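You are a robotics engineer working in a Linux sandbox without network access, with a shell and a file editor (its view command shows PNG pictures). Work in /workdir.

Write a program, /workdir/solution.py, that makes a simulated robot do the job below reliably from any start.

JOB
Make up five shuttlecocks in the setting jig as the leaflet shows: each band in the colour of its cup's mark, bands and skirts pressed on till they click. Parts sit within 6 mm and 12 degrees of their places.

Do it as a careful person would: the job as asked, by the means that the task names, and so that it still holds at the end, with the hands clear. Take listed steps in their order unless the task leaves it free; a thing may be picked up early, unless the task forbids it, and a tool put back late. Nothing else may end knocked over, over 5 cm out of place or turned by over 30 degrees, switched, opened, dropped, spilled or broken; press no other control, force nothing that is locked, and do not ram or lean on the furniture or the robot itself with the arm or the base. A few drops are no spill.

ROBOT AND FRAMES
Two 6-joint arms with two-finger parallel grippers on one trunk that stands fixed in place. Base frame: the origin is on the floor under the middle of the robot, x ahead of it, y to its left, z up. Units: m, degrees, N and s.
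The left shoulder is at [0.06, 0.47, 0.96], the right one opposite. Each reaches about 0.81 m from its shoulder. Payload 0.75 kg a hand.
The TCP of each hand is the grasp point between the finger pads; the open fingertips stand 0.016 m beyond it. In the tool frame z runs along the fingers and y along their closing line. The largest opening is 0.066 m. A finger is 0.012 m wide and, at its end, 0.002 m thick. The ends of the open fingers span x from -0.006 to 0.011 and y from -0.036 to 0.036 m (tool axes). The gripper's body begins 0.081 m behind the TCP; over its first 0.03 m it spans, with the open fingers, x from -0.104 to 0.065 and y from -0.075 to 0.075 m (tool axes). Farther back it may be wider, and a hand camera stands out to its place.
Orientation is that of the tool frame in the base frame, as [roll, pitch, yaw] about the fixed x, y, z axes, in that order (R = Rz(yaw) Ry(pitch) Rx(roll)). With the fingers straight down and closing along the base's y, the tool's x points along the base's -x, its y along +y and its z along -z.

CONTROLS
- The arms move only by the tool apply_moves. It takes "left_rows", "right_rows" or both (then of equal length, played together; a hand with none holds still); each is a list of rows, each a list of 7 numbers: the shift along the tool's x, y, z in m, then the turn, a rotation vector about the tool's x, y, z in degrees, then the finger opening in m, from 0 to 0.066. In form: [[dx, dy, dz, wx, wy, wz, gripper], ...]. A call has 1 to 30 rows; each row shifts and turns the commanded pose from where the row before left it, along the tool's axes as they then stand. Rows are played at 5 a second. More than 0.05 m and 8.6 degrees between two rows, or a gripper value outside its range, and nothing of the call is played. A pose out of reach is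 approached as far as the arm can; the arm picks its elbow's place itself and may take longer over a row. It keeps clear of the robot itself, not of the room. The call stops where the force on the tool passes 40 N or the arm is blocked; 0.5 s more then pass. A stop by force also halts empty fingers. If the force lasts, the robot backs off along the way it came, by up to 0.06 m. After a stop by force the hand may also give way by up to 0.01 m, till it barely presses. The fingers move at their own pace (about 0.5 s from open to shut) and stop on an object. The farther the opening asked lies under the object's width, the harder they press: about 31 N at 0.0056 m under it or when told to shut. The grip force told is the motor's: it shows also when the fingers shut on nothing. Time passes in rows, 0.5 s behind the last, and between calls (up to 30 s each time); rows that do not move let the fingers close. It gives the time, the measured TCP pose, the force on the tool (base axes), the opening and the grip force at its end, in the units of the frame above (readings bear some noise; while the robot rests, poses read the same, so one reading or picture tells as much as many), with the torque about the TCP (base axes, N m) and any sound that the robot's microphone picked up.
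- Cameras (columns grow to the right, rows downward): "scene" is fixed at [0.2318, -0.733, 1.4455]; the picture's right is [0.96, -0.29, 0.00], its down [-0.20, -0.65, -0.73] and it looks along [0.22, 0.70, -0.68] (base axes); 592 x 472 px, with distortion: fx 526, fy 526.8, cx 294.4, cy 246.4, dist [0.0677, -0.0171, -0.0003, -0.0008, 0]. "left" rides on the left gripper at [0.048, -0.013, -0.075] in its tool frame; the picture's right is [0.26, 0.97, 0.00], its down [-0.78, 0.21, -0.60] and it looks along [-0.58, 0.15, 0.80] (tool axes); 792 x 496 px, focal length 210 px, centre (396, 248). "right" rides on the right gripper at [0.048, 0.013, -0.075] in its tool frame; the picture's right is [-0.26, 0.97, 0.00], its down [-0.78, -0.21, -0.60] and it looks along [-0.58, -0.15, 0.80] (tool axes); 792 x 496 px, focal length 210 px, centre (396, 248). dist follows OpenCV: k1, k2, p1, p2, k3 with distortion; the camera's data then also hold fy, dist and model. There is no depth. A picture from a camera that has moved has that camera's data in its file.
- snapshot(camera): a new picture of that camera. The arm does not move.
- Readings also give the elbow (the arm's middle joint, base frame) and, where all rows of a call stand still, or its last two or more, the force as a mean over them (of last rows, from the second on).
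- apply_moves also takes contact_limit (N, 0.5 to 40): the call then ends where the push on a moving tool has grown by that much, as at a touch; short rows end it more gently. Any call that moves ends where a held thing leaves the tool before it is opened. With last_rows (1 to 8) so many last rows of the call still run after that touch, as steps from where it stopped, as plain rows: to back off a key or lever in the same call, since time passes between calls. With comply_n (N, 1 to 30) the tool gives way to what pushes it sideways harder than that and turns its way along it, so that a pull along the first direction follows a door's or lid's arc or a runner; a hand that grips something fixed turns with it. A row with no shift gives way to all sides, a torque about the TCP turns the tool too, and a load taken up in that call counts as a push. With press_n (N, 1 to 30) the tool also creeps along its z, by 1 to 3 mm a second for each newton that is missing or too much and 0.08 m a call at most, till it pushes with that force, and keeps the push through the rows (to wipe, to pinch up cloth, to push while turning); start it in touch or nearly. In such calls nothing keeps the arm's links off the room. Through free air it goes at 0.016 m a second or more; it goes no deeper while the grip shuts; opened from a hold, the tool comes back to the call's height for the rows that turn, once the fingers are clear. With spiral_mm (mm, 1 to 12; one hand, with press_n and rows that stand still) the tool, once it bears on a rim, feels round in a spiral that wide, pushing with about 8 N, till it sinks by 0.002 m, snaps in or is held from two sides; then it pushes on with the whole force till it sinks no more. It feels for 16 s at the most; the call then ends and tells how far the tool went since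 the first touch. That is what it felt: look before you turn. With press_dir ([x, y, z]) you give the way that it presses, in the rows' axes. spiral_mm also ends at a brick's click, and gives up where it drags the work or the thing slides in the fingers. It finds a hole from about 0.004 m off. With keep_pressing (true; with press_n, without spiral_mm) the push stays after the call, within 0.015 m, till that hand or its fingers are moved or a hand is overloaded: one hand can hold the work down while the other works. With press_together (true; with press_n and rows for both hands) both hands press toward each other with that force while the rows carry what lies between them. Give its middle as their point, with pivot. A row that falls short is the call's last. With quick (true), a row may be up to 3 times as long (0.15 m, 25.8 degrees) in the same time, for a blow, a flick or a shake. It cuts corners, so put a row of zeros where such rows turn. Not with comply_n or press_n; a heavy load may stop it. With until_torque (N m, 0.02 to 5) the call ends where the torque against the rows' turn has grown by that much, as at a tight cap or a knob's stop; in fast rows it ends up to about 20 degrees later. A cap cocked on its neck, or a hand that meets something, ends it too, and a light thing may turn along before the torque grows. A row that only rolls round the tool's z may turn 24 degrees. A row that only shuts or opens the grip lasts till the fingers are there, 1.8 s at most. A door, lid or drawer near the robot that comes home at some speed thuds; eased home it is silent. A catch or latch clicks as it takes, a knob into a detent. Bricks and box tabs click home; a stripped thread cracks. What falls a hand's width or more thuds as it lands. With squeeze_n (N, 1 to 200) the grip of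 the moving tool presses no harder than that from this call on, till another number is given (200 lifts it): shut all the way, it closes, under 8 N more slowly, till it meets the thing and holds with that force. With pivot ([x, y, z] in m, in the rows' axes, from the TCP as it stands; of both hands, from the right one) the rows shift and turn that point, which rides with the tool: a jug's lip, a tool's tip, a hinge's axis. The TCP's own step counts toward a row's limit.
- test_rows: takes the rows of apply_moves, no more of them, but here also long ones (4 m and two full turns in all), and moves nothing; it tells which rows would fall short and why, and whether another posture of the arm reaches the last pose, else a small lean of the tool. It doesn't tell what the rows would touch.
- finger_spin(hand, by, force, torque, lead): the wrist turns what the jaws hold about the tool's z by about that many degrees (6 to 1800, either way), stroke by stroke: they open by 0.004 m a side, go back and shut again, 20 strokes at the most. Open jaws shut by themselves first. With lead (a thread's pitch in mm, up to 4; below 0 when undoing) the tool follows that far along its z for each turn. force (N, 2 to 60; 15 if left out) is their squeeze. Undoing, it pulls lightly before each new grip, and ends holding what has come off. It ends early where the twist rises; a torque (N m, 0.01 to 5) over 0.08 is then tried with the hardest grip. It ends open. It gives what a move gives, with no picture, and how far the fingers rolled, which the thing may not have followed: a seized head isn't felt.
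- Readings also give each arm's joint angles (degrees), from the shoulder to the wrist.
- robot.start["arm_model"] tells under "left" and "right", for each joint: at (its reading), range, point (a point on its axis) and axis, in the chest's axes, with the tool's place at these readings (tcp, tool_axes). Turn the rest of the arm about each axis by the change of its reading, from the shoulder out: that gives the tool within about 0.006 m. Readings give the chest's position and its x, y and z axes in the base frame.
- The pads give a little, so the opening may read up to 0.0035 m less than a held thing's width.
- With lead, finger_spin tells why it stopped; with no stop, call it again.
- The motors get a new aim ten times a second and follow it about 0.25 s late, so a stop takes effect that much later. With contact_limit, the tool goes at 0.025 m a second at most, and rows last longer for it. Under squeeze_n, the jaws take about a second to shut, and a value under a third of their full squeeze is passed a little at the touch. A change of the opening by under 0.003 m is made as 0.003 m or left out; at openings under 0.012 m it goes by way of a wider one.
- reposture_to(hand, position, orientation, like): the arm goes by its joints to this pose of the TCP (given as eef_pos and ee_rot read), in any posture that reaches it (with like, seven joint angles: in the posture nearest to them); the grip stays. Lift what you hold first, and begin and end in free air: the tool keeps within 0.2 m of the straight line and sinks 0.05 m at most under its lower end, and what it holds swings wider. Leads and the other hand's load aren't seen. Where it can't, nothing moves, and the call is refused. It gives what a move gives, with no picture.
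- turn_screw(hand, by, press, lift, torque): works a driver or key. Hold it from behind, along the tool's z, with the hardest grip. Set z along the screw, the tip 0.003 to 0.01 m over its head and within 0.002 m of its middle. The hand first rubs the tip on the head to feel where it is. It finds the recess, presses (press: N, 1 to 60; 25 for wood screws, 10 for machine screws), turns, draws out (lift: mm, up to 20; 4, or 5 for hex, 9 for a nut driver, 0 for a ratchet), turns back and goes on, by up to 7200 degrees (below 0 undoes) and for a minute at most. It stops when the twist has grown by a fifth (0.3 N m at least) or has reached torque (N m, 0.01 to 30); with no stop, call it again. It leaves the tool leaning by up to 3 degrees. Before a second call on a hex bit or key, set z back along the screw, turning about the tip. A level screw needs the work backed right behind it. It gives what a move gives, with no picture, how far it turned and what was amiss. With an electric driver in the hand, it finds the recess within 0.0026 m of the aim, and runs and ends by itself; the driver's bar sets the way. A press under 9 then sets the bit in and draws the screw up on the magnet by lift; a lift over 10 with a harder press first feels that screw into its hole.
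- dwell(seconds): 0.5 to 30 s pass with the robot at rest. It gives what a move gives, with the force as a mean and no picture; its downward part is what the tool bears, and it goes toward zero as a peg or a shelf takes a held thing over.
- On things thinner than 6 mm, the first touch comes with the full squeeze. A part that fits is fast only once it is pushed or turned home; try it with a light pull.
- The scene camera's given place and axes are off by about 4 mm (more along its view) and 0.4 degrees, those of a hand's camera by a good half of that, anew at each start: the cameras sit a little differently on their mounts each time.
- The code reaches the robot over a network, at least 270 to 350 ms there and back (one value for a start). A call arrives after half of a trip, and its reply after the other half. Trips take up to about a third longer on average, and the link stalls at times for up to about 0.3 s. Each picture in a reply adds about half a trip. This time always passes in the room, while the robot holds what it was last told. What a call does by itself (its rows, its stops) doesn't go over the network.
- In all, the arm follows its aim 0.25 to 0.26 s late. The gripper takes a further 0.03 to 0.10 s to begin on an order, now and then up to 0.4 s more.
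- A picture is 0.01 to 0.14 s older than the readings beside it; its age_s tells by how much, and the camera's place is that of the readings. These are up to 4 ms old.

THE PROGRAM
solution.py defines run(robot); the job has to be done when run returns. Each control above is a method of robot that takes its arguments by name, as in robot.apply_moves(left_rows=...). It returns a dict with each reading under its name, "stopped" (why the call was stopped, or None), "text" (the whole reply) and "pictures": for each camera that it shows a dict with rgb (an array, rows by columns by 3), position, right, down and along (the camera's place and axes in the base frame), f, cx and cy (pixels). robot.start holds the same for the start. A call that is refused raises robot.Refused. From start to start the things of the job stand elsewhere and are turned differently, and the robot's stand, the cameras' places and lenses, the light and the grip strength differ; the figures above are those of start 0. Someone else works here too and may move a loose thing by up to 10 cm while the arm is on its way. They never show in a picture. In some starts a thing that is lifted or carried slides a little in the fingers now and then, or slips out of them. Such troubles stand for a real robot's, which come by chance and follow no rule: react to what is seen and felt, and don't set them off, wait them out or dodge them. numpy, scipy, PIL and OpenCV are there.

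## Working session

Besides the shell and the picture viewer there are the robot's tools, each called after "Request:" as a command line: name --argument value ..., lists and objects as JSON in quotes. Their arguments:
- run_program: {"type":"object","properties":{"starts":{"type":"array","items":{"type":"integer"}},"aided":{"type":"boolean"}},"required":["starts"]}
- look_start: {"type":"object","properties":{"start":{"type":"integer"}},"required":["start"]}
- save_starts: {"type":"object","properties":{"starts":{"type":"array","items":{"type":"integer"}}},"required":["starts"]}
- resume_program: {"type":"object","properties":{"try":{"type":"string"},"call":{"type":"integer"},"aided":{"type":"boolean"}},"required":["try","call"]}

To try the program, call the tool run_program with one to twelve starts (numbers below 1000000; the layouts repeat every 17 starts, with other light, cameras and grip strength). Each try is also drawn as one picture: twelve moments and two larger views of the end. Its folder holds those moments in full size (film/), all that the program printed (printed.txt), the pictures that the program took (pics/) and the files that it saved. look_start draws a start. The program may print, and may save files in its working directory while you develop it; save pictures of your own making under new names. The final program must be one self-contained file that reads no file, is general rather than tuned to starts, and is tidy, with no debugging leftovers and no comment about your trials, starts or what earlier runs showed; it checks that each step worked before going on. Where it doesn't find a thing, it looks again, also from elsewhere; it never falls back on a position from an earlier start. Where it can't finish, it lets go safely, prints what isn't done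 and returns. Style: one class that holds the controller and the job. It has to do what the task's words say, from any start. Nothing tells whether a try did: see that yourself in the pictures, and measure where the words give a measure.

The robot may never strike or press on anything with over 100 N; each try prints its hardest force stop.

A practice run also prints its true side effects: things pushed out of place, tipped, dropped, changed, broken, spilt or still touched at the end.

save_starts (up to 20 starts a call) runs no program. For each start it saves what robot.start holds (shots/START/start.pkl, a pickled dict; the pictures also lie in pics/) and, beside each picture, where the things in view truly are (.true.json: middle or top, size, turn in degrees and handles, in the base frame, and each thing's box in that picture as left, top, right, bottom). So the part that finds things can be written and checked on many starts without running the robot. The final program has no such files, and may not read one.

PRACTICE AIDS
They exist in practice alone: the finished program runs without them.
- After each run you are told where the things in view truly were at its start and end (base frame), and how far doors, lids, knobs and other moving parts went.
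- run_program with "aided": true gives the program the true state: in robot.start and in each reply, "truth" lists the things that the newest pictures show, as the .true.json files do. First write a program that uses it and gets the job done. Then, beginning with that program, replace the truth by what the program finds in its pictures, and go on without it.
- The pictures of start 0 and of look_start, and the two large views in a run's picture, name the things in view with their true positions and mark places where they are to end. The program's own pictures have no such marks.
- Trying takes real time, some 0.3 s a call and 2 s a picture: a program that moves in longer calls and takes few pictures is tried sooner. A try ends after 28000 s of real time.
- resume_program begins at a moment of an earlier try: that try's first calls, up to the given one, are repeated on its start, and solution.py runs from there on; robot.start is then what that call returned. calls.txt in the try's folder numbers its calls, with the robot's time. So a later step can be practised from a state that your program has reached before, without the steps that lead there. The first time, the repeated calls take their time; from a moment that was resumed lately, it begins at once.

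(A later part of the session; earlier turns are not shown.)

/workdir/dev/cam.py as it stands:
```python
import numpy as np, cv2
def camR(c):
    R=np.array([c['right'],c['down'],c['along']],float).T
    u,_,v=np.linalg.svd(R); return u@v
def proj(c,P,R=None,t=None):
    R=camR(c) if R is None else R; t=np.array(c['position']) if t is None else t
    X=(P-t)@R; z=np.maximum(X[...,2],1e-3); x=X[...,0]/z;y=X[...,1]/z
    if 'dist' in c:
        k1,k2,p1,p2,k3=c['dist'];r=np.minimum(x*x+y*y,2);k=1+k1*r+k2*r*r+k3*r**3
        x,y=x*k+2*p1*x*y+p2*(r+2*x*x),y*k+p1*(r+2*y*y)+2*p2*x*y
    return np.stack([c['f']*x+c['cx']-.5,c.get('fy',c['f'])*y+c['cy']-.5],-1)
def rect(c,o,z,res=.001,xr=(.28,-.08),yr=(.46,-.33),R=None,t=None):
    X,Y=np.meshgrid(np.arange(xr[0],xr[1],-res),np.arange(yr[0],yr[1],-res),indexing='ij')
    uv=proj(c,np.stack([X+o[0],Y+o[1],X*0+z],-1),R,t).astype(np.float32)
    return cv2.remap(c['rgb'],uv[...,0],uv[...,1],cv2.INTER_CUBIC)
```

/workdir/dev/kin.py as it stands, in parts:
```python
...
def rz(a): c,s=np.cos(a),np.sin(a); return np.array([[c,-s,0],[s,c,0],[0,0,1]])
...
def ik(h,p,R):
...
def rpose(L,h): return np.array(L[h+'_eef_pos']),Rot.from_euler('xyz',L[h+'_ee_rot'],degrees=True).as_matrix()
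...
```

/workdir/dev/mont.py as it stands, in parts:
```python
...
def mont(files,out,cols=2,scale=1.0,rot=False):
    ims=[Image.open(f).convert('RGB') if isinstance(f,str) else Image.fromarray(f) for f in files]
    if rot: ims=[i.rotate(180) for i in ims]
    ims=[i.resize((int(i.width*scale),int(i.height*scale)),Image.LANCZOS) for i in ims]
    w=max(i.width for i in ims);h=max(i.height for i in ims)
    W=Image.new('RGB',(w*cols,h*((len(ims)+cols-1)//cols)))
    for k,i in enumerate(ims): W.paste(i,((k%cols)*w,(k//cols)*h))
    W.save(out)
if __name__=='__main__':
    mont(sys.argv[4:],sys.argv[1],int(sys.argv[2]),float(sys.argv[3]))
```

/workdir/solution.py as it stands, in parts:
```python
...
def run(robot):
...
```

View /workdir/pics/a.png

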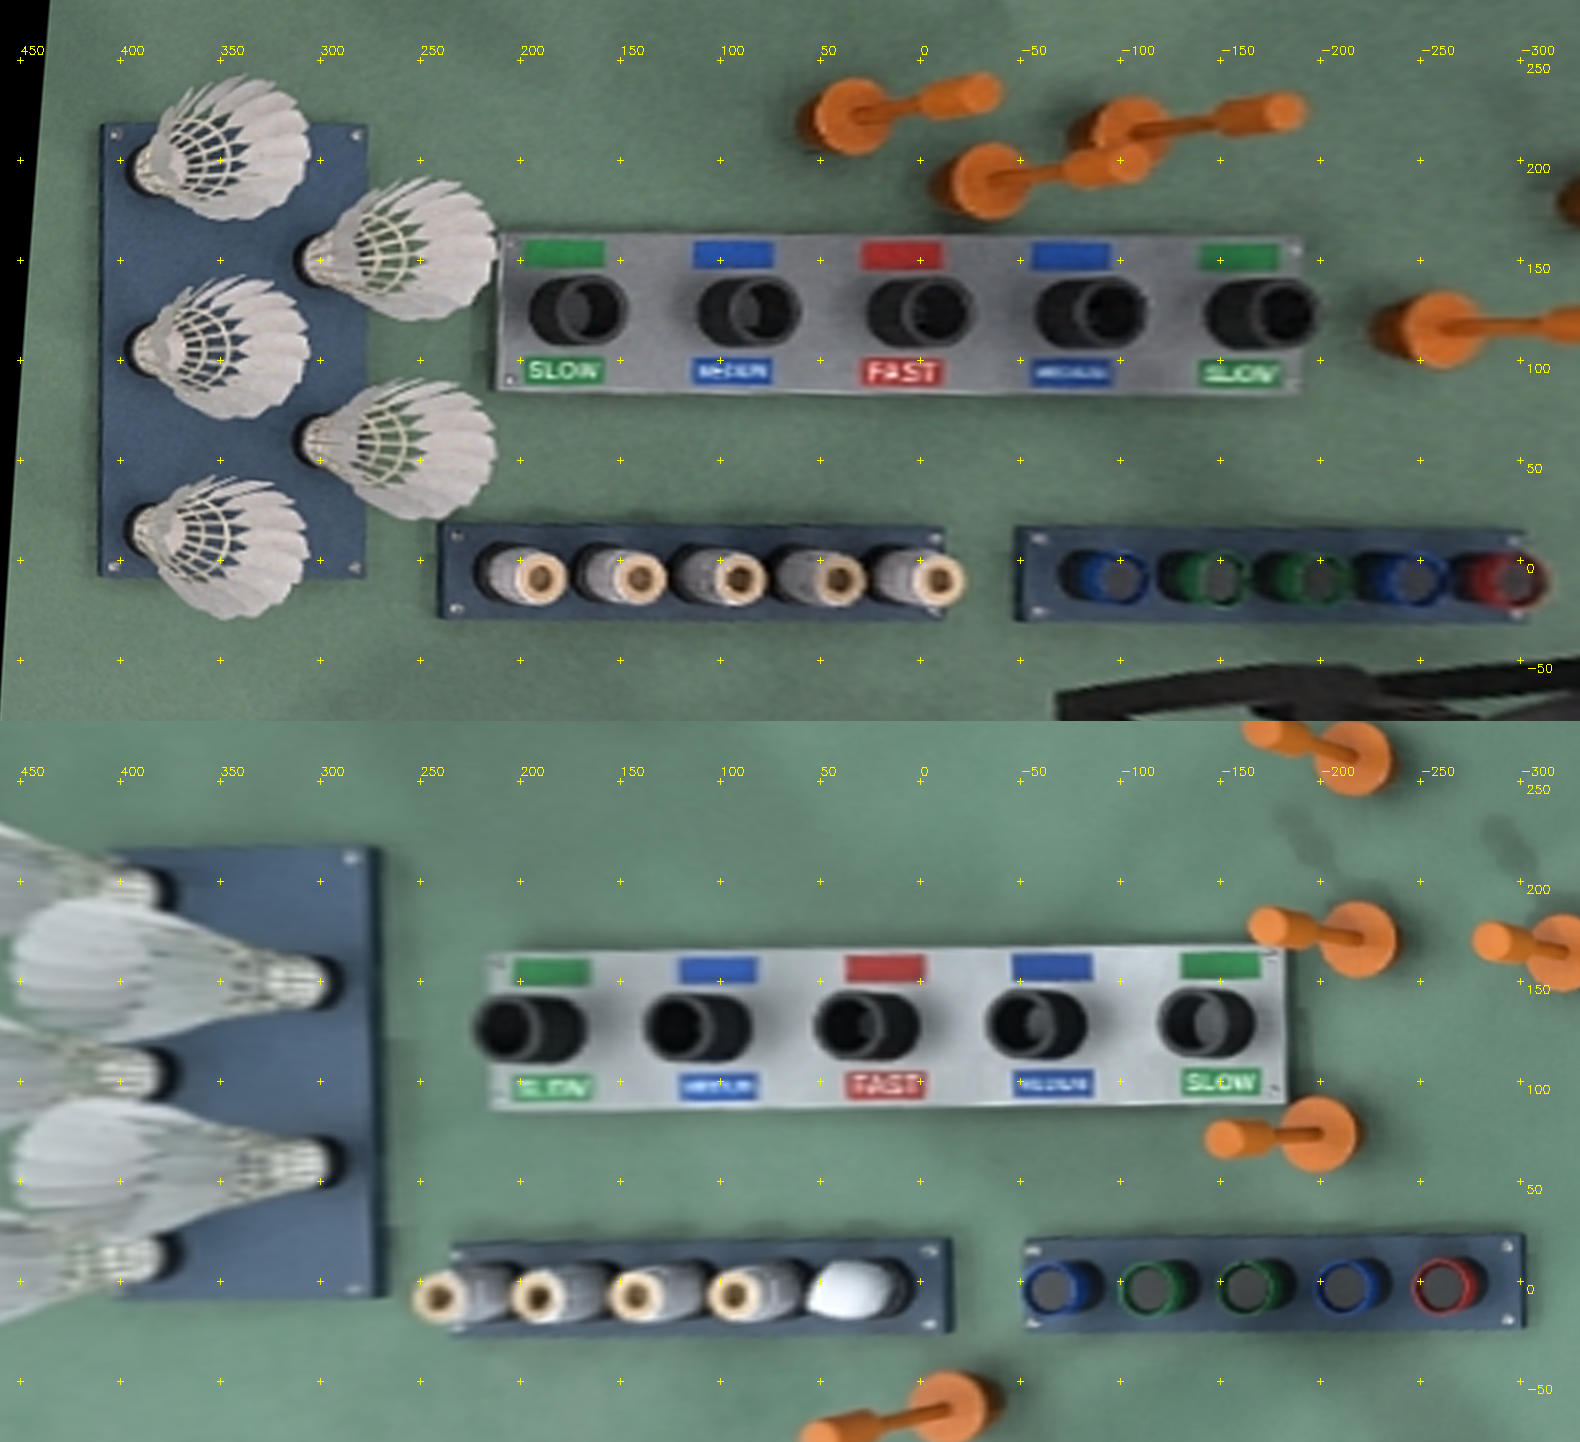

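```bash
cd /workdir
cat > dev/ov.py <<'E'
import sys; sys.path.insert(0,'/workdir/dev')
from cam import *; from mont import mont
import pickle
log=[l for l in pickle.load(open('/workdir/runs/007_start11/log.pkl','rb')) if l['kind']=='snap']
o=np.array([.385,0,0]);ims=[]
def rc(x,y,a,b,z): return np.array([[x-a,y-b,z],[x+a,y-b,z],[x+a,y+b,z],[x-a,y+b,z]])/1000
for k in (1,3,9,11,17,18):
    l=log[k];c=l['res']['pictures'][l['cam']];im=c['rgb'].copy()
    for r in [rc(130,20,40,200,746),rc(0,120,23,125,746),rc(0,-170,23,125,746),rc(110,350,113,66,746)]:
        for a,b in zip(r,np.roll(r,1,0)):
            for u in proj(c,np.linspace(a,b,40)+o):
                if abs(u).max()<2000: cv2.circle(im,tuple(int(round(v)) for v in u),1,(255,255,0),-1)
    ims.append(im)
mont(ims,'/workdir/pics/a.png',2)
E
python3 dev/ov.py
```

```text
(no output)
```

View /workdir/pics/a.png

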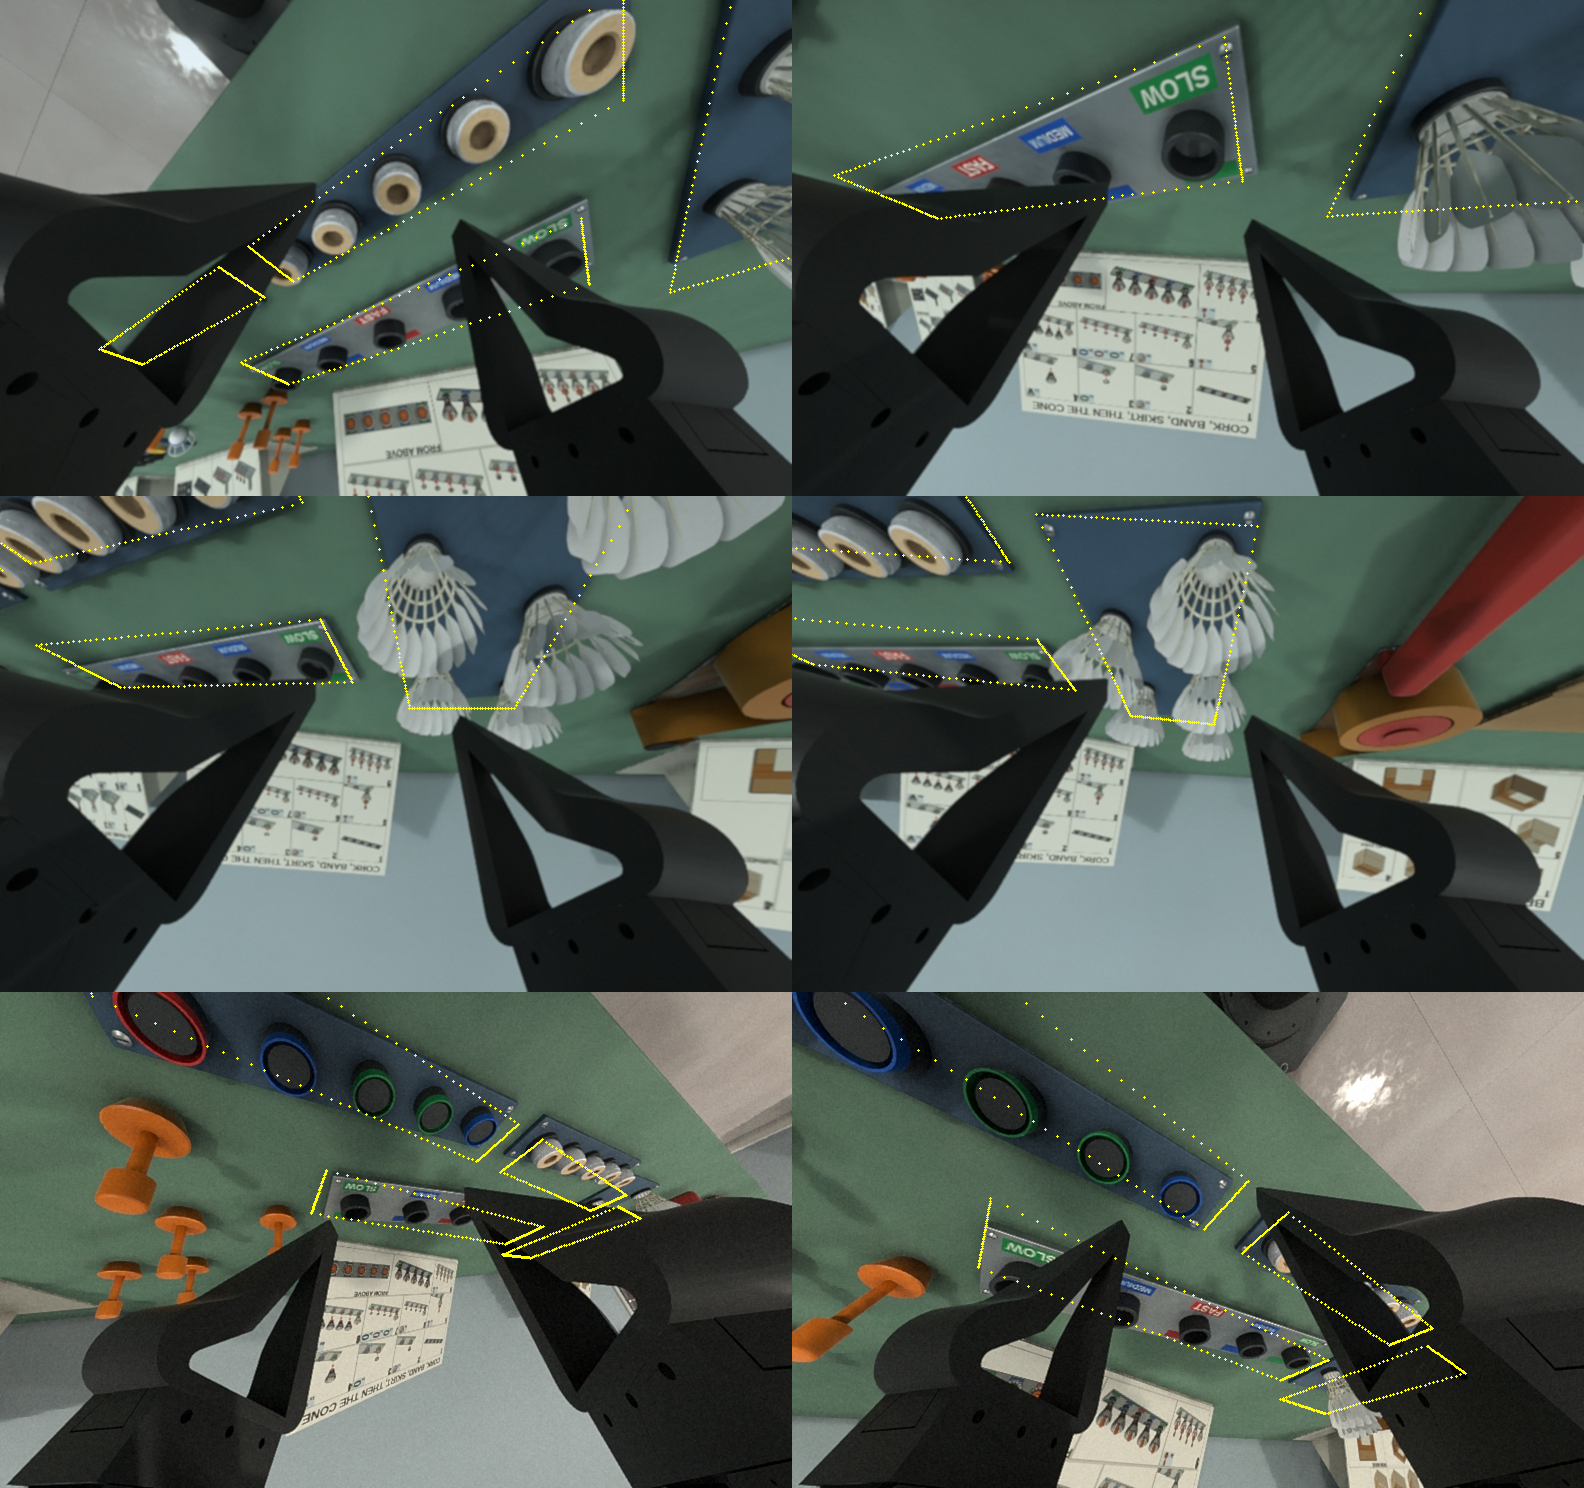

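```bash
cd /workdir; cat > dev/z.py <<'E'
import sys; sys.path.insert(0,'/workdir/dev')
from cam import *; from mont import mont
import pickle
def L(r): return [l['res']['pictures'][l['cam']]['rgb'] for l in pickle.load(open(f'/workdir/runs/{r}/log.pkl','rb')) if l['kind']=='snap']
a=L('007_start1');b=L('007_start11');c=L('007_start3')
mont([a[0][20:220,250:520],c[1][20:220,250:520],b[3][20:220,250:520],a[4][20:220,250:520],c[3][20:220,250:520],a[9][20:220,250:520],c[10][20:220,250:520],a[18][20:220,250:520],b[3][60:260,520:790]],'/workdir/pics/a.png',3,2.1)
E
python3 dev/z.py
```

```text
(no output)
```

View /workdir/pics/a.png

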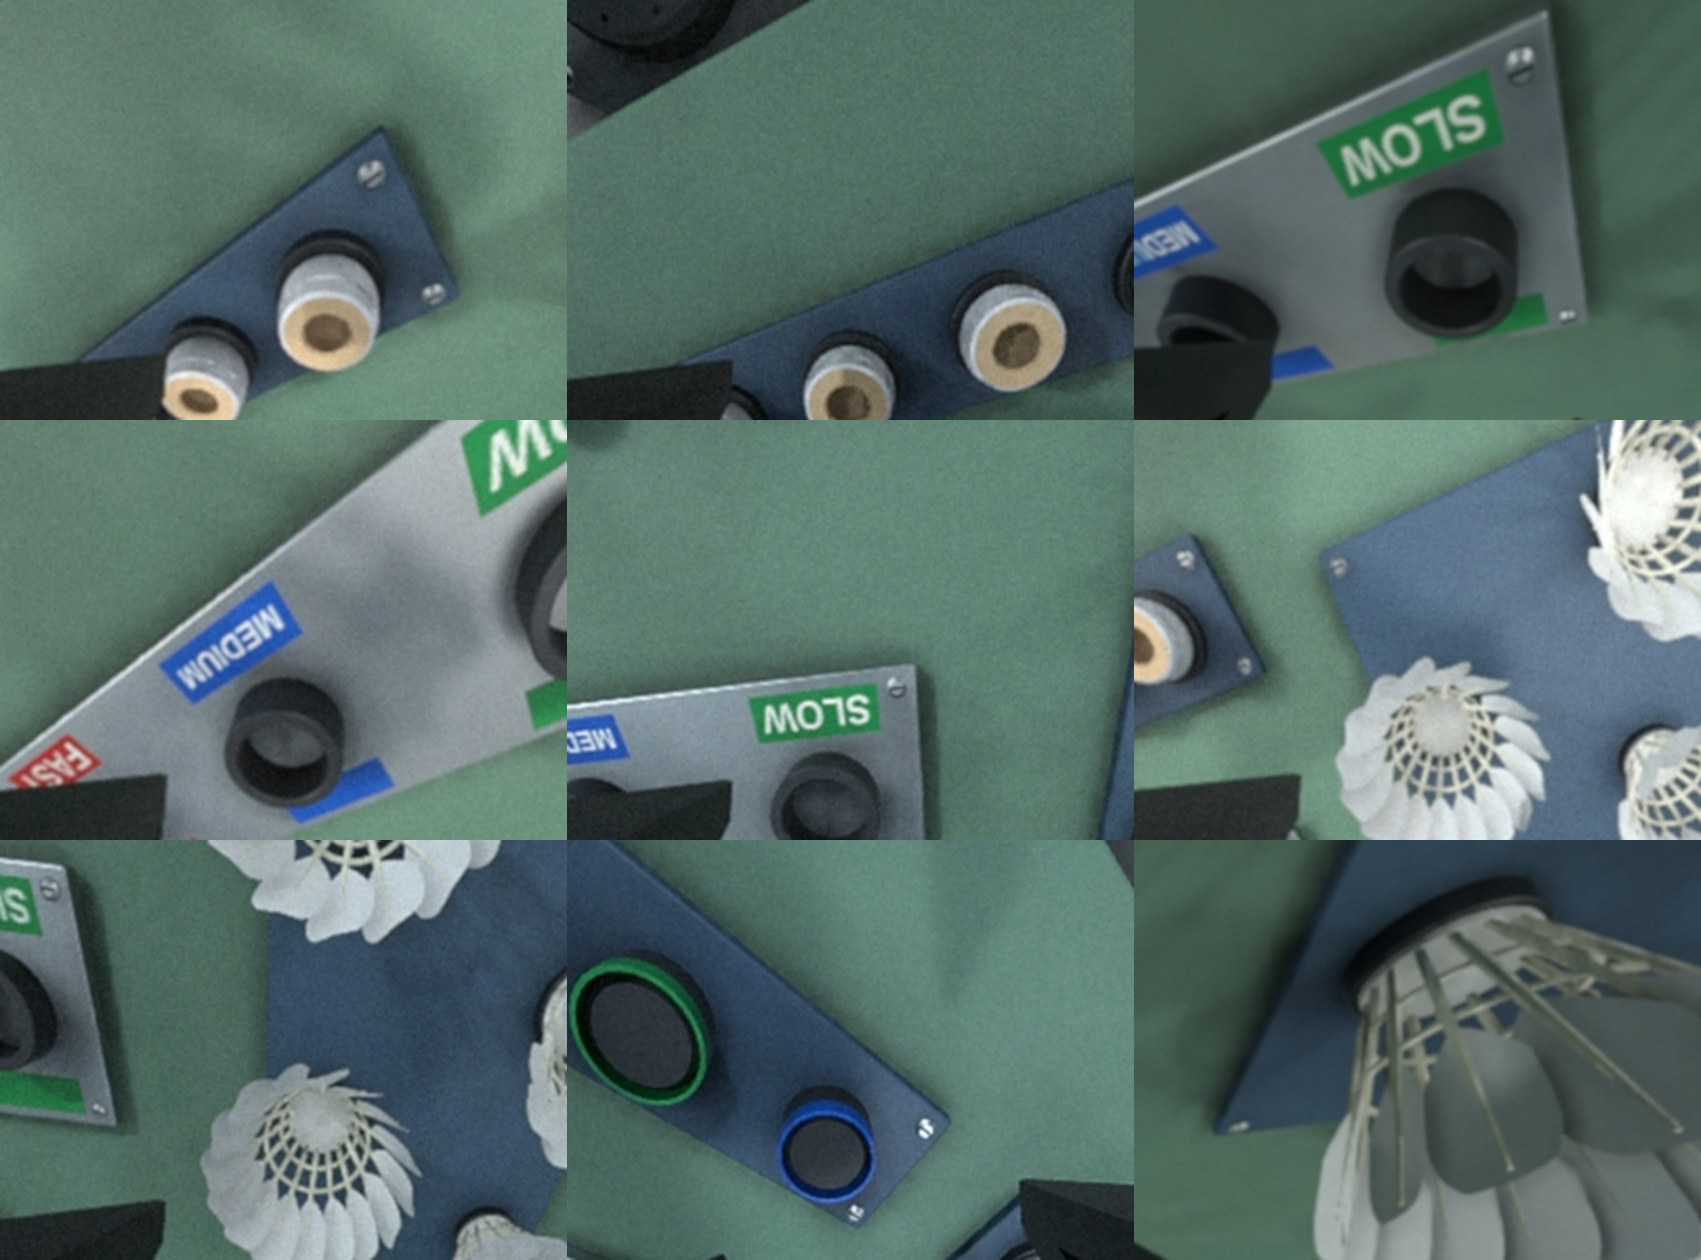

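```bash
cd /workdir; cat > dev/reg.py <<'E'
import sys; sys.path.insert(0,'/workdir/dev')
from cam import *; from kin import *
np.set_printoptions(suppress=True,linewidth=250,precision=2)
G=dict(jx=130,jy=20,ja=40,jb=200,jz=745,ca=23,cb=125,cz=745,ba=23,bb=125,bz=745,sx=110,sy=350,sa=113,sb=66,sz=745,mx=29,ma=7,mb=20,pitch=84,mz=745)
def station(G):
    rs=[(G['jx'],G['jy'],G['ja'],G['jb'],G['jz'],'grey','table',10,50),(0,120,G['ca'],G['cb'],G['cz'],'tray','table',6,32),(0,-170,G['ba'],G['bb'],G['bz'],'tray','table',6,32),(G['sx'],G['sy'],G['sa'],G['sb'],G['sz'],'tray','table',28,16)]
    for k in range(-2,3):
        for s in(-1,1): rs.append((G['jx']+s*G['mx'],G['jy']+k*G['pitch'],G['ma'],G['mb'],G['mz'],'mark','grey',4,8))
    P,N,I,O,W=[],[],[],[],[]
    for x,y,a,b,z,i,o,na,nb in rs:
        for n in((1,0),(-1,0),(0,1),(0,-1)):
            m=nb if n[0] else na
            for t in (np.arange(m)+.7)/(m+.4)*2-1:
                P.append([x+a*(n[0] or t),y+b*(n[1] or t),z]);N.append([*n,0]);I.append(CL.index(i));O.append(CL.index(o));W.append(a if n[0] else b)
    return np.array(P)/1000,np.array(N,float),np.array(I),np.array(O),np.array(W)/1000
CL=['table','tray','grey','mark']
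def prep(c,o):
    im=cv2.GaussianBlur(c['rgb'].astype(np.float32),(0,0),.8)
    lg=np.log(im+4);f1=lg[...,1]-lg[...,0];f2=lg[...,2]-lg[...,1]
    m=(f1-f2>.25)&(f1>0)&(f2<.1)&(im[...,1]>45)
    t1,t2=np.median(f1[m]),np.median(f2[m]);v=np.median(im[...,1][m])
    f1=f1-t1;f2=f2-t2;V=im.max(2)/v
    lit=np.clip((V-.25)/.15,0,1)
    def near(a,b,r): return np.clip(2-2*np.hypot(f1-a,f2-b)/r,0,1)*lit
    M=np.stack([near(0,0,.2),near(0,.5,.35),near(-.29,.24,.22),np.maximum(np.maximum(near(-1.6,.25,.9),near(.45,.9,.65)),near(.7,-.4,.65))],-1)
    return im,M.astype(np.float32),(t1,t2,v,f1,f2)
def samp(im,uv):
    return cv2.remap(im,uv[...,0].astype(np.float32),uv[...,1].astype(np.float32),cv2.INTER_LINEAR,borderMode=cv2.BORDER_CONSTANT)
def moved(R,t,piv,d):
    Q=Rot.from_rotvec(d[3:]).as_matrix(); return Q@R,piv+d[:3]+Q@(t-piv)
def lin(c,R,t,piv,S,o,margin):
    P,N,I,O,W=S;P=P+o
    face=(((t-P)*N).sum(1)>0)&(O==0)
    P[face,2]=.74
    X=(P-t)@R;uv=proj(c,P,R,t);H,Wd=c['rgb'].shape[:2]
    ok=(X[:,2]>.02)&(uv[:,0]>margin)&(uv[:,0]<Wd-margin)&(uv[:,1]>margin)&(uv[:,1]<H-margin)
    idx=np.where(ok)[0];P,N,uv=P[ok],N[ok],uv[ok]
    T=proj(c,P+np.cross(N,[0,0,1e-4]),R,t)-uv;n=T[:,::-1]*[1,-1];n/=np.linalg.norm(n,axis=1)[:,None]
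    k=((proj(c,P+N*1e-4,R,t)-uv)*n).sum(1)/1e-4;n*=np.sign(k)[:,None]
    J=np.stack([(proj(c,P,*moved(R,t,piv,e*1e-5))-uv)/1e-5 for e in np.eye(6)],-1)
    return idx,face[ok],P,uv,n,J,abs(k)*W[ok]
def register(c,piv,o,S,sig,rng):
    im,M,info=prep(c,o);R0,t0=camR(c),np.array(c['position']);H,Wd=im.shape[:2]
    d=np.zeros(6);C=np.diag(sig**2);Mp=np.pad(M,((1,1),(1,1),(0,0)))
    for tol in(10,7,5,4,3):
        idx,face,P,uv,n,J,w=lin(c,*moved(R0,t0,piv,d),piv+d[:3],S,o,-20)
        k=w>2;idx,uv,n,J,w=idx[k],uv[k],n[k],J[k],w[k]
        Dl=rng.multivariate_normal(np.zeros(6),C,2500 if tol==10 else 800);Dl[0]=0
        F=np.einsum('nij,kj->kni',J,Dl)+uv
        def look(U,cl): return Mp[np.clip((U[...,1]+1.5).astype(int),0,H+1),np.clip((U[...,0]+1.5).astype(int),0,Wd+1),cl]
        off=np.minimum(tol,w)[:,None]*n
        sc=(look(F-off,S[2][idx])*look(F+off,S[3][idx])).sum(1)-.5*(((Dl+d)/sig)**2).sum(1)
        top=np.argsort(-sc)[:25];E=Dl[top]-Dl[top[0]]
        C=E.T@E/25+np.diag(sig**2)*.003;d=d+Dl[top[0]]
    for L in(5,3,2,2):
        idx,face,P,uv,n,J,w=lin(c,*moved(R0,t0,piv,d),piv+d[:3],S,o,10)
        s=np.arange(-L-4,L+4.1,.5);U=uv[:,None]+s[None,:,None]*n[:,None];tn=n[:,None,::-1]*[1.5,-1.5]
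        pr=(samp(im,U)+samp(im,U+tn)+samp(im,U-tn))/3;m=samp(M,U);r=np.arange(len(idx))
        mi=m[r,:,S[2][idx]];mo=m[r,:,S[3][idx]]
        j=np.arange(8,len(s)-8)
        val=mi[:,j-5]*mo[:,j+5]
        b=(val*(j)).sum(1)/np.maximum(val.sum(1),1e-6);b=np.clip(np.round(b).astype(int),8,len(s)-9)
        ci=pr[r,b-5];co=pr[r,b+5]
        a=np.where(face[:,None],co,ci);z=np.where(face[:,None],ci,co)
        wv=a-z*((a*z).sum(1)/((z*z).sum(1)+1e-6))[:,None]
        f=(pr*wv[:,None]).sum(2)*np.where(face,1,-1)[:,None]
        g=np.zeros_like(f);g[:,2:-2]=f[:,4:]-f[:,:-4]
        g2=np.where(abs(np.arange(len(s))-b[:,None])<=3,g,-1e9);b=g2.argmax(1)
        gm,g0,gp=g[r,b-1],g[r,b],g[r,b+1]
        e=s[b]+.25*(gm-gp)/np.minimum(gm-2*g0+gp,-1e-6)
        ok=(mi[r,b-5]*mo[r,b+5]>.4)&(g0>=gm)&(g0>=gp)&(w>3)
        A=np.einsum('ni,nij->nj',n,J)[ok];e=e[ok];x=np.zeros(6)
        for it in range(6):
            wt=1/(1+((e-A@x)/(.4 if it>1 else L/2))**2)
            Hs=A.T@(A*wt[:,None])/.7**2+np.diag(sig**-2.)
            x=np.linalg.solve(Hs,A.T@(wt*e)/.7**2-d/sig**2)
        d=d+x
    res=e-A@x
    return dict(d=d,pose=moved(R0,t0,piv,d),idx=idx[ok],face=face[ok],pt=uv[ok]+n[ok]*e[:,None],n=n[ok],res=res,cov=np.linalg.inv(Hs),info=info[:3],nvis=int((w>3).sum()))
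if __name__=='__main__':
    import pickle,time
    out=[];S=station(G);rng=np.random.default_rng(0)
    for run,o in(('007_start1',(.335,-.05,0)),('007_start11',(.385,0,0)),('007_start3',(.435,.05,0))):
        for l in pickle.load(open(f'/workdir/runs/{run}/log.pkl','rb')):
            if l['kind']!='snap':continue
            h=l['cam'];c=l['res']['pictures'][h];p,R=rpose(l['last'],h);t=time.time()
            r=register(c,p,np.array(o),S,np.r_[[.004]*3,[3*D]*3],rng);r.update(c=c,o=np.array(o),h=h,last=l['last'],run=run);out.append(r)
            Z=rz(ik(h,p,R)[0])
            print(run[9:],h[0],(ik(h,p,R)/D).round(0)[[0,1,2,4]],'d',(Z.T@r['d'][:3]*1000).round(1),(Z.T@r['d'][3:]/D).round(1),len(r['res']),r['nvis'],'%.2f'%np.median(abs(r['res'])),np.round(r['info'],2))
    pickle.dump(out,open('/workdir/dev/reg.pkl','wb'))
E
time python3 dev/reg.py
```

```text
1 l [-48.  29. 111.  20.] d [ 1.5 -2.6 -3.3] [ 0.9 -0.1 -2.1] 97 441 0.21 [  0.26  -0.13 130.15]
1 l [-55.  43.  84.  43.] d [ 1.1 -3.1 -4.6] [ 0.7 -0.5 -2.1] 119 468 0.37 [  0.26  -0.13 130.35]
1 l [-61.  58.  56.  57.] d [ 0.8 -2.9 -4.3] [ 0.5 -0.7 -2.2] 125 391 0.27 [  0.26  -0.13 125.02]
1 l [-38.  40.  94.  16.] d [-0.2 -2.6 -3.2] [ 0.9 -0.3 -2.1] 144 435 0.38 [  0.26  -0.14 120.85]
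1 l [-45.  51.  69.  40.] d [ 0.5 -3.  -1.8] [-0.   0.4 -2.2] 148 408 0.44 [  0.26  -0.14 125.87]
1 l [-50.  73.  25.  74.] d [ 0.3 -3.5 -1.9] [-0.3 -0.1 -2.3] 185 384 0.42 [  0.26  -0.13 129.15]
1 l [-54.  73.  28.  50.] d [ 0.4 -3.4 -1.3] [ 0.5 -0.4 -2.2] 144 250 0.31 [  0.26  -0.14 123.16]
1 l [-54.  70.  24.  57.] d [-0.9 -3.2 -1.6] [ 0.8 -0.9 -2.2] 150 229 0.36 [  0.26  -0.14 137.27]
1 l [-45.  41.  77.  34.] d [-0.4 -3.  -2.3] [ 1.  -0.5 -2.1] 255 400 0.30 [  0.26  -0.14 127.29]
1 l [-32.  28.  93.  59.] d [ 0.6 -2.2 -2.4] [-0.2  0.1 -2.4] 114 551 0.21 [  0.25  -0.13 143.48]
1 l [-26.  42.  71.  68.] d [ 2.6  0.2 -3.7] [-0.9  1.6 -2.4] 119 376 0.19 [  0.25  -0.14 127.06]
1 l [-23.   3. 134.  13.] d [ 5.6 -0.9 -1.9] [ 0.4  2.  -1.9] 117 463 0.22 [  0.26  -0.14 131.55]
1 l [-15.  44.  68.  69.] d [-1.  -2.  -4.5] [-0.1 -0.5 -2.5] 83 138 0.19 [  0.25  -0.14 142.97]
1 l [-18.  13. 115.  24.] d [-2.5 -2.9 -3.7] [ 1.4 -1.  -2. ] 144 329 0.29 [  0.26  -0.14 145.78]
1 l [-44.  22.  89.  50.] d [-4.8 -6.5 -6.4] [ 1.8 -1.6 -2.2] 214 526 0.24 [  0.26  -0.14 142.06]
1 l [-55.  53.  37.  82.] d [ 0.2 -4.2 -1.8] [ 0.3 -0.4 -2.1] 231 478 0.33 [  0.26  -0.14 131.85]
1 r [ 30.   5. 136.   9.] d [5.1 2.2 1.1] [ 1.1 -2.9  0.2] 133 491 0.11 [  0.32  -0.09 137.1 ]
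1 r [ 43.  14. 125.  12.] d [5.6 3.7 4. ] [ 1.5 -3.1  0.2] 139 484 0.27 [  0.32  -0.09 128.14]
1 r [51. 37. 95. 38.] d [ 6.7  7.9 -0.2] [ 1.3 -3.7  0.6] 151 511 0.30 [  0.32  -0.09 125.  ]
1 r [58. 55. 59. 67.] d [ 7.1 11.  -0.3] [ 1.7 -3.7  0.8] 201 487 0.38 [  0.32  -0.09 125.  ]
1 r [37. 32. 96. 22.] d [3.3 4.3 4.1] [ 0.9 -3.1  0.3] 248 424 0.37 [  0.33  -0.09 131.99]
1 r [44. 53. 62. 55.] d [4.4 9.1 1. ] [ 1.1 -3.5  0.8] 180 461 0.53 [  0.32  -0.09 120.45]
1 r [46. 49. 74. 28.] d [4.5 6.9 5.5] [ 0.8 -3.   0.3] 195 366 0.38 [  0.32  -0.09 123.48]
1 r [ 30.  13. 104.  34.] d [0.9 3.4 3.8] [ 0.8 -3.3  0.5] 294 456 0.36 [  0.33  -0.09 133.68]
1 r [44. 40. 60. 72.] d [ 3.2 10.6  0.8] [ 0.8 -3.5  0.9] 263 517 0.33 [  0.32  -0.09 130.9 ]
1 r [14. 36. 77. 59.] d [-1.  -1.2  9.3] [ 0.1 -2.9  0.6] 101 105 0.27 [  0.32  -0.09 125.28]
11 l [-38.  37.  94.  49.] d [ 5.5  0.1 -6.4] [ 3.9 -1.2 -3.4] 137 548 0.30 [  0.29  -0.15 109.03]
11 l [-47.  48.  75.  58.] d [ 5.1  0.5 -9.3] [ 4.5 -1.8 -3.2] 122 515 0.44 [  0.3   -0.16 101.35]
11 l [-54.  55.  62.  54.] d [ 7.1 -2.  -7.9] [ 4.2 -1.7 -2.7] 112 405 0.29 [  0.29  -0.15 104.45]
11 l [-31.  41.  91.  18.] d [  1.2 -10.1  -0.7] [ 2.4 -1.8 -3.8] 122 389 0.14 [ 0.3  -0.16 98.27]
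11 l [-38.  52.  68.  41.] d [ 4.6 -6.4 -4.3] [ 4.1 -1.7 -3. ] 127 379 0.33 [ 0.3  -0.16 99.45]
11 l [-44.  57.  61.  33.] d [ 5.1 -9.1 -4.1] [ 3.8 -1.6 -2.9] 132 293 0.34 [ 0.3  -0.16 88.66]
11 l [-49.  70.  33.  48.] d [ 5.4 -7.4 -4.5] [ 4.1 -1.5 -1.9] 130 220 0.33 [ 0.3  -0.16 91.07]
11 l [-49.  68.  31.  53.] d [ 5.6 -7.2 -4.1] [ 4.5 -1.6 -1.6] 152 226 0.34 [ 0.3  -0.16 99.77]
11 l [-38.  54.  49.  68.] d [ 5.5 -1.7 -4.7] [ 4.3 -1.1 -1.7] 222 432 0.36 [ 0.3  -0.16 97.06]
11 l [-23.  19. 113.  18.] d [ 4.7 -8.1 -0.9] [ 3.2 -0.7 -3.6] 133 456 0.43 [ 0.3  -0.16 99.32]
11 l [-19.  47.  63.  71.] d [ 2.9  1.4 -4.8] [ 4.5 -1.5 -2.2] 108 238 0.30 [  0.29  -0.16 105.39]
11 l [-13.   9. 127.  14.] d [ 4.5 -6.8  0.5] [ 3.  -1.4 -4.2] 85 400 0.49 [  0.29  -0.16 103.92]
11 l [-9. 45. 66. 59.] d [-0.7  0.4 -4.1] [ 4.1 -2.9 -2.1] 39 71 0.16 [  0.3   -0.16 102.07]
11 l [-10.  28.  90.  54.] d [ 0.5  0.3 -3.1] [ 4.3 -2.1 -2.6] 102 214 0.26 [  0.29  -0.16 101.47]
11 l [-35.  29.  77.  65.] d [ 0.3 -5.6 -7.3] [ 6.1 -2.7 -1.9] 203 557 0.35 [ 0.3  -0.16 98.2 ]
11 l [-48.  51.  41.  79.] d [ 6.  -4.5 -6.9] [ 5.2 -1.6 -0.7] 246 480 0.34 [ 0.3  -0.16 95.17]
11 r [ 32.  16. 122.  12.] d [-1.7 -8.1 -2.3] [ 5.  -0.5 -5.2] 166 491 0.26 [  0.22  -0.2  113.59]
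11 r [ 43.  24. 110.  16.] d [-4.5 -5.6 -1.1] [ 4.3 -1.9 -5. ] 159 485 0.20 [  0.22  -0.2  104.48]
11 r [51. 53. 64. 63.] d [-5.9  3.2 -2.1] [ 4.1 -2.4 -4. ] 171 555 0.35 [  0.22  -0.2  102.85]
11 r [57. 62. 45. 63.] d [-5.1  2.6 -1. ] [ 4.5 -2.4 -3.4] 178 479 0.40 [  0.22  -0.19 108.85]
11 r [38. 63. 35. 82.] d [-5.7  3.1  1.1] [ 5.  -1.6 -3. ] 217 512 0.24 [ 0.22 -0.2  91.1 ]
11 r [44. 57. 61. 33.] d [-6.  -3.5  0.8] [ 4.5 -2.  -4.1] 207 432 0.36 [  0.22  -0.19 100.51]
11 r [46. 62. 49. 40.] d [-5.5 -2.6  0.9] [ 4.8 -1.8 -3.7] 214 397 0.42 [ 0.22 -0.2  93.51]
11 r [32. 26. 88. 39.] d [-7.  -2.3 -0.1] [ 4.9 -2.  -3.8] 284 469 0.28 [  0.22  -0.2  104.28]
11 r [45. 50. 45. 67.] d [-6.   3.5  0.6] [ 4.7 -1.9 -2.6] 293 492 0.34 [ 0.22 -0.2  96.49]
11 r [18. 48. 57. 67.] d [-6.5 -2.8  6.5] [ 4.2 -1.2 -3.4] 112 123 0.20 [ 0.22 -0.2  96.5 ]
3 l [-29.  30. 115.   6.] d [-3.8  9.5 -6. ] [-1.8  2.6  3.8] 108 433 0.14 [  0.31  -0.11 134.91]
3 l [-39.  48.  75.  58.] d [-6.5  6.1 -0.4] [-2.5  2.6  2.8] 155 562 0.55 [  0.31  -0.11 106.96]
3 l [-47.  46.  85.  20.] d [ 4.8  3.1 -8.3] [-2.   3.1  3.5] 67 381 0.20 [  0.3   -0.11 110.5 ]
3 l [-24.  60.  50.  71.] d [-5.2  3.3 -0.1] [-2.5  2.6  2.3] 156 384 0.19 [  0.3   -0.11 126.2 ]
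3 l [-31.  70.  30.  81.] d [-6.   4.5 -0. ] [-2.7  2.4  1.7] 188 424 0.25 [  0.3   -0.11 119.  ]
3 l [-37.  58.  58.  35.] d [-6.6  9.7 -7.3] [-2.6  1.7  2.4] 155 307 0.22 [ 0.31 -0.11 98.65]
3 l [-43.  70.  33.  47.] d [-7.   9.5 -7.5] [-3.   1.8  1.7] 149 248 0.20 [  0.31  -0.11 102.5 ]
3 l [-43.  69.  29.  55.] d [-7.2  8.6 -7.1] [-3.1  1.9  1.4] 185 265 0.22 [  0.31  -0.11 110.18]
3 l [-31.  50.  59.  53.] d [-5.4  6.  -3.9] [-2.9  2.6  2.2] 283 413 0.31 [  0.31  -0.11 111.65]
3 l [-15.  27.  98.  35.] d [-6.1  2.8 -5.3] [-2.3  1.8  3.1] 180 399 0.35 [  0.31  -0.12 107.13]
3 l [-12.  47.  62.  61.] d [-4.9  2.7 -2. ] [-2.7  2.2  2.2] 170 239 0.17 [  0.31  -0.12 104.69]
3 l [-4. 28. 94. 58.] d [-5.  -4.7 -5.6] [-2.3  0.9  2.6] 117 325 0.35 [  0.3   -0.11 111.97]
3 l [-3. 43. 74. 33.] d [-2.4  1.4 -1.1] [-1.7  3.7  3.2] 13 29 0.15 [  0.31  -0.12 107.32]
3 l [-3. 27. 97. 29.] d [-3.6  1.6 -3.5] [-2.   2.4  3.1] 48 126 0.26 [  0.3   -0.12 114.1 ]
3 l [-27.  39.  61.  81.] d [-6.5 -1.6 -2.9] [-1.6  1.7  1.6] 216 597 0.21 [  0.3   -0.11 110.11]
3 l [-40.  51.  40.  80.] d [-5.3  2.5 -3.1] [-2.5  2.6  1.5] 283 518 0.40 [  0.31  -0.11 115.39]
3 r [34. 29. 99. 33.] d [-0.2 -4.7 -6.8] [-1.3  2.2  2.9] 100 496 0.12 [  0.29  -0.12 178.37]
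3 r [43. 35. 92. 24.] d [-1.  -5.3 -5.6] [-0.8  2.5  2.9] 108 485 0.23 [  0.29  -0.12 163.15]
3 r [50. 61. 50. 59.] d [-3.5 -7.2 -3.8] [-1.6  1.9  2.6] 145 531 0.23 [  0.29  -0.12 149.28]
3 r [56. 66. 44. 41.] d [-1.9 -4.8 -4.9] [-1.6  2.1  2.1] 130 410 0.26 [  0.29  -0.11 157.03]
3 r [39. 58. 52. 41.] d [-1.6 -1.9 -4.7] [-2.3  2.4  2.2] 189 452 0.31 [  0.29  -0.12 165.92]
3 r [44. 77. 23. 52.] d [-3.  -2.5 -4.9] [-2.5  2.   1.9] 116 437 0.24 [  0.28  -0.12 146.14]
3 r [34. 39. 68. 46.] d [-5.7  0.1 -4.7] [-3.   1.5  1.9] 250 525 0.35 [  0.29  -0.12 162.4 ]
3 r [45. 62. 24. 65.] d [-3.6 -2.  -5. ] [-2.7  2.   1.3] 251 450 0.34 [  0.29  -0.12 163.2 ]
3 r [21. 50. 59. 44.] d [-6.5 -1.7  3.1] [-3.6  1.4  1.8] 99 103 0.25 [  0.29  -0.12 153.21]
real	0m9.622s
user	0m8.876s
sys	0m0.911s
```

```bash
cd /workdir; cat > dev/ba.py <<'E'
from reg import *
import pickle,reg
out=pickle.load(open('/workdir/dev/reg.pkl','rb'));rng=np.random.default_rng(0)
K=list(G);ex=np.zeros(4)
def res(r,S,d,ex):
    c=dict(r['c']);c['f']+=ex[0];c['cx']+=ex[1];c['cy']+=ex[2];P=S[0][r['idx']]+r['o'];P[r['face'],2]=.74+ex[3]/1000
    return ((proj(c,P,*moved(camR(c),np.array(c['position']),rpose(r['last'],r['h'])[0],d))-r['pt'])*r['n']).sum(1)
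for outer in range(4):
    ex=np.zeros(4)
    for it in range(4):
        S=station(G);Ss=[station({**G,k:G[k]+.01}) for k in K];n=len(K)+4;H=np.eye(n)*.1;g=np.zeros(n);al=[]
        if outer<3: H[-4:-1,-4:-1]+=np.eye(3)*1e9
        H[-1,-1]=1e9
        keep=[]
        for r in out:
            e=res(r,S,r['d'],ex);w=1/(1+(e/.4)**2);al+=list(e)
            A=np.array([(res(r,s,r['d'],ex)-e)/.01 for s in Ss]+[(res(r,S,r['d'],ex+v*.01)-e)/.01 for v in np.eye(4)]).T
            B=np.array([(res(r,S,r['d']+v*1e-6,ex)-e)/1e-6 for v in np.eye(6)]).T
            V=np.linalg.inv(B.T@(B*w[:,None])+np.eye(6));W=A.T@(B*w[:,None])
            H+=A.T@(A*w[:,None])-W@V@W.T;g+=A.T@(w*e)-W@V@(B.T@(w*e));keep.append((V,W,B.T@(w*e)))
        x=-np.linalg.solve(H,g)
        for r,(V,W,b) in zip(out,keep): r['d']=r['d']-V@(b+W.T@x)
        for k,v in zip(K,x):G[k]+=v
        ex+=x[-4:]
    print(np.median(np.abs(al)),{k:round(float(v),2) for k,v in G.items()},ex)
    if outer<3:
      for r in out: r.update(register(r['c'],rpose(r['last'],r['h'])[0],r['o'],station(G),np.r_[[.006]*3,[3*D]*3],rng))
      pickle.dump(out,open('/workdir/dev/reg2.pkl','wb'))
E
cd dev; python3 ba.py
```

```text
0.17273052091617086 {'jx': 130.37, 'jy': 20.29, 'ja': 39.35, 'jb': 199.58, 'jz': 744.98, 'ca': 23.98, 'cb': 124.9, 'cz': 742.91, 'ba': 24.02, 'bb': 125.74, 'bz': 742.46, 'sx': 109.67, 'sy': 348.93, 'sa': 113.67, 'sb': 65.83, 'sz': 743.17, 'mx': 29.01, 'ma': 6.88, 'mb': 19.9, 'pitch': 84.01, 'mz': 745.27} [-0. -0.  0.  0.]
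0.17431609563337863 {'jx': 130.57, 'jy': 20.33, 'ja': 39.34, 'jb': 199.89, 'jz': 744.57, 'ca': 24.15, 'cb': 125.14, 'cz': 742.25, 'ba': 24.2, 'bb': 125.83, 'bz': 741.89, 'sx': 109.76, 'sy': 349.16, 'sa': 113.95, 'sb': 66.0, 'sz': 742.52, 'mx': 29.05, 'ma': 6.88, 'mb': 19.93, 'pitch': 84.15, 'mz': 744.83} [-0. -0.  0.  0.]
0.17441341833940072 {'jx': 130.68, 'jy': 20.33, 'ja': 39.42, 'jb': 200.1, 'jz': 744.03, 'ca': 24.24, 'cb': 125.32, 'cz': 741.67, 'ba': 24.28, 'bb': 125.87, 'bz': 741.38, 'sx': 109.91, 'sy': 349.42, 'sa': 114.18, 'sb': 66.27, 'sz': 741.82, 'mx': 29.07, 'ma': 6.89, 'mb': 19.95, 'pitch': 84.23, 'mz': 744.36} [-0. -0.  0.  0.]
0.17414396530039683 {'jx': 130.65, 'jy': 20.38, 'ja': 39.53, 'jb': 200.25, 'jz': 743.41, 'ca': 24.3, 'cb': 125.34, 'cz': 741.09, 'ba': 24.32, 'bb': 125.84, 'bz': 740.87, 'sx': 109.94, 'sy': 349.53, 'sa': 114.25, 'sb': 66.52, 'sz': 741.15, 'mx': 29.07, 'ma': 6.89, 'mb': 19.97, 'pitch': 84.27, 'mz': 743.84} [-0.1  -0.22  0.24  0.  ]
```

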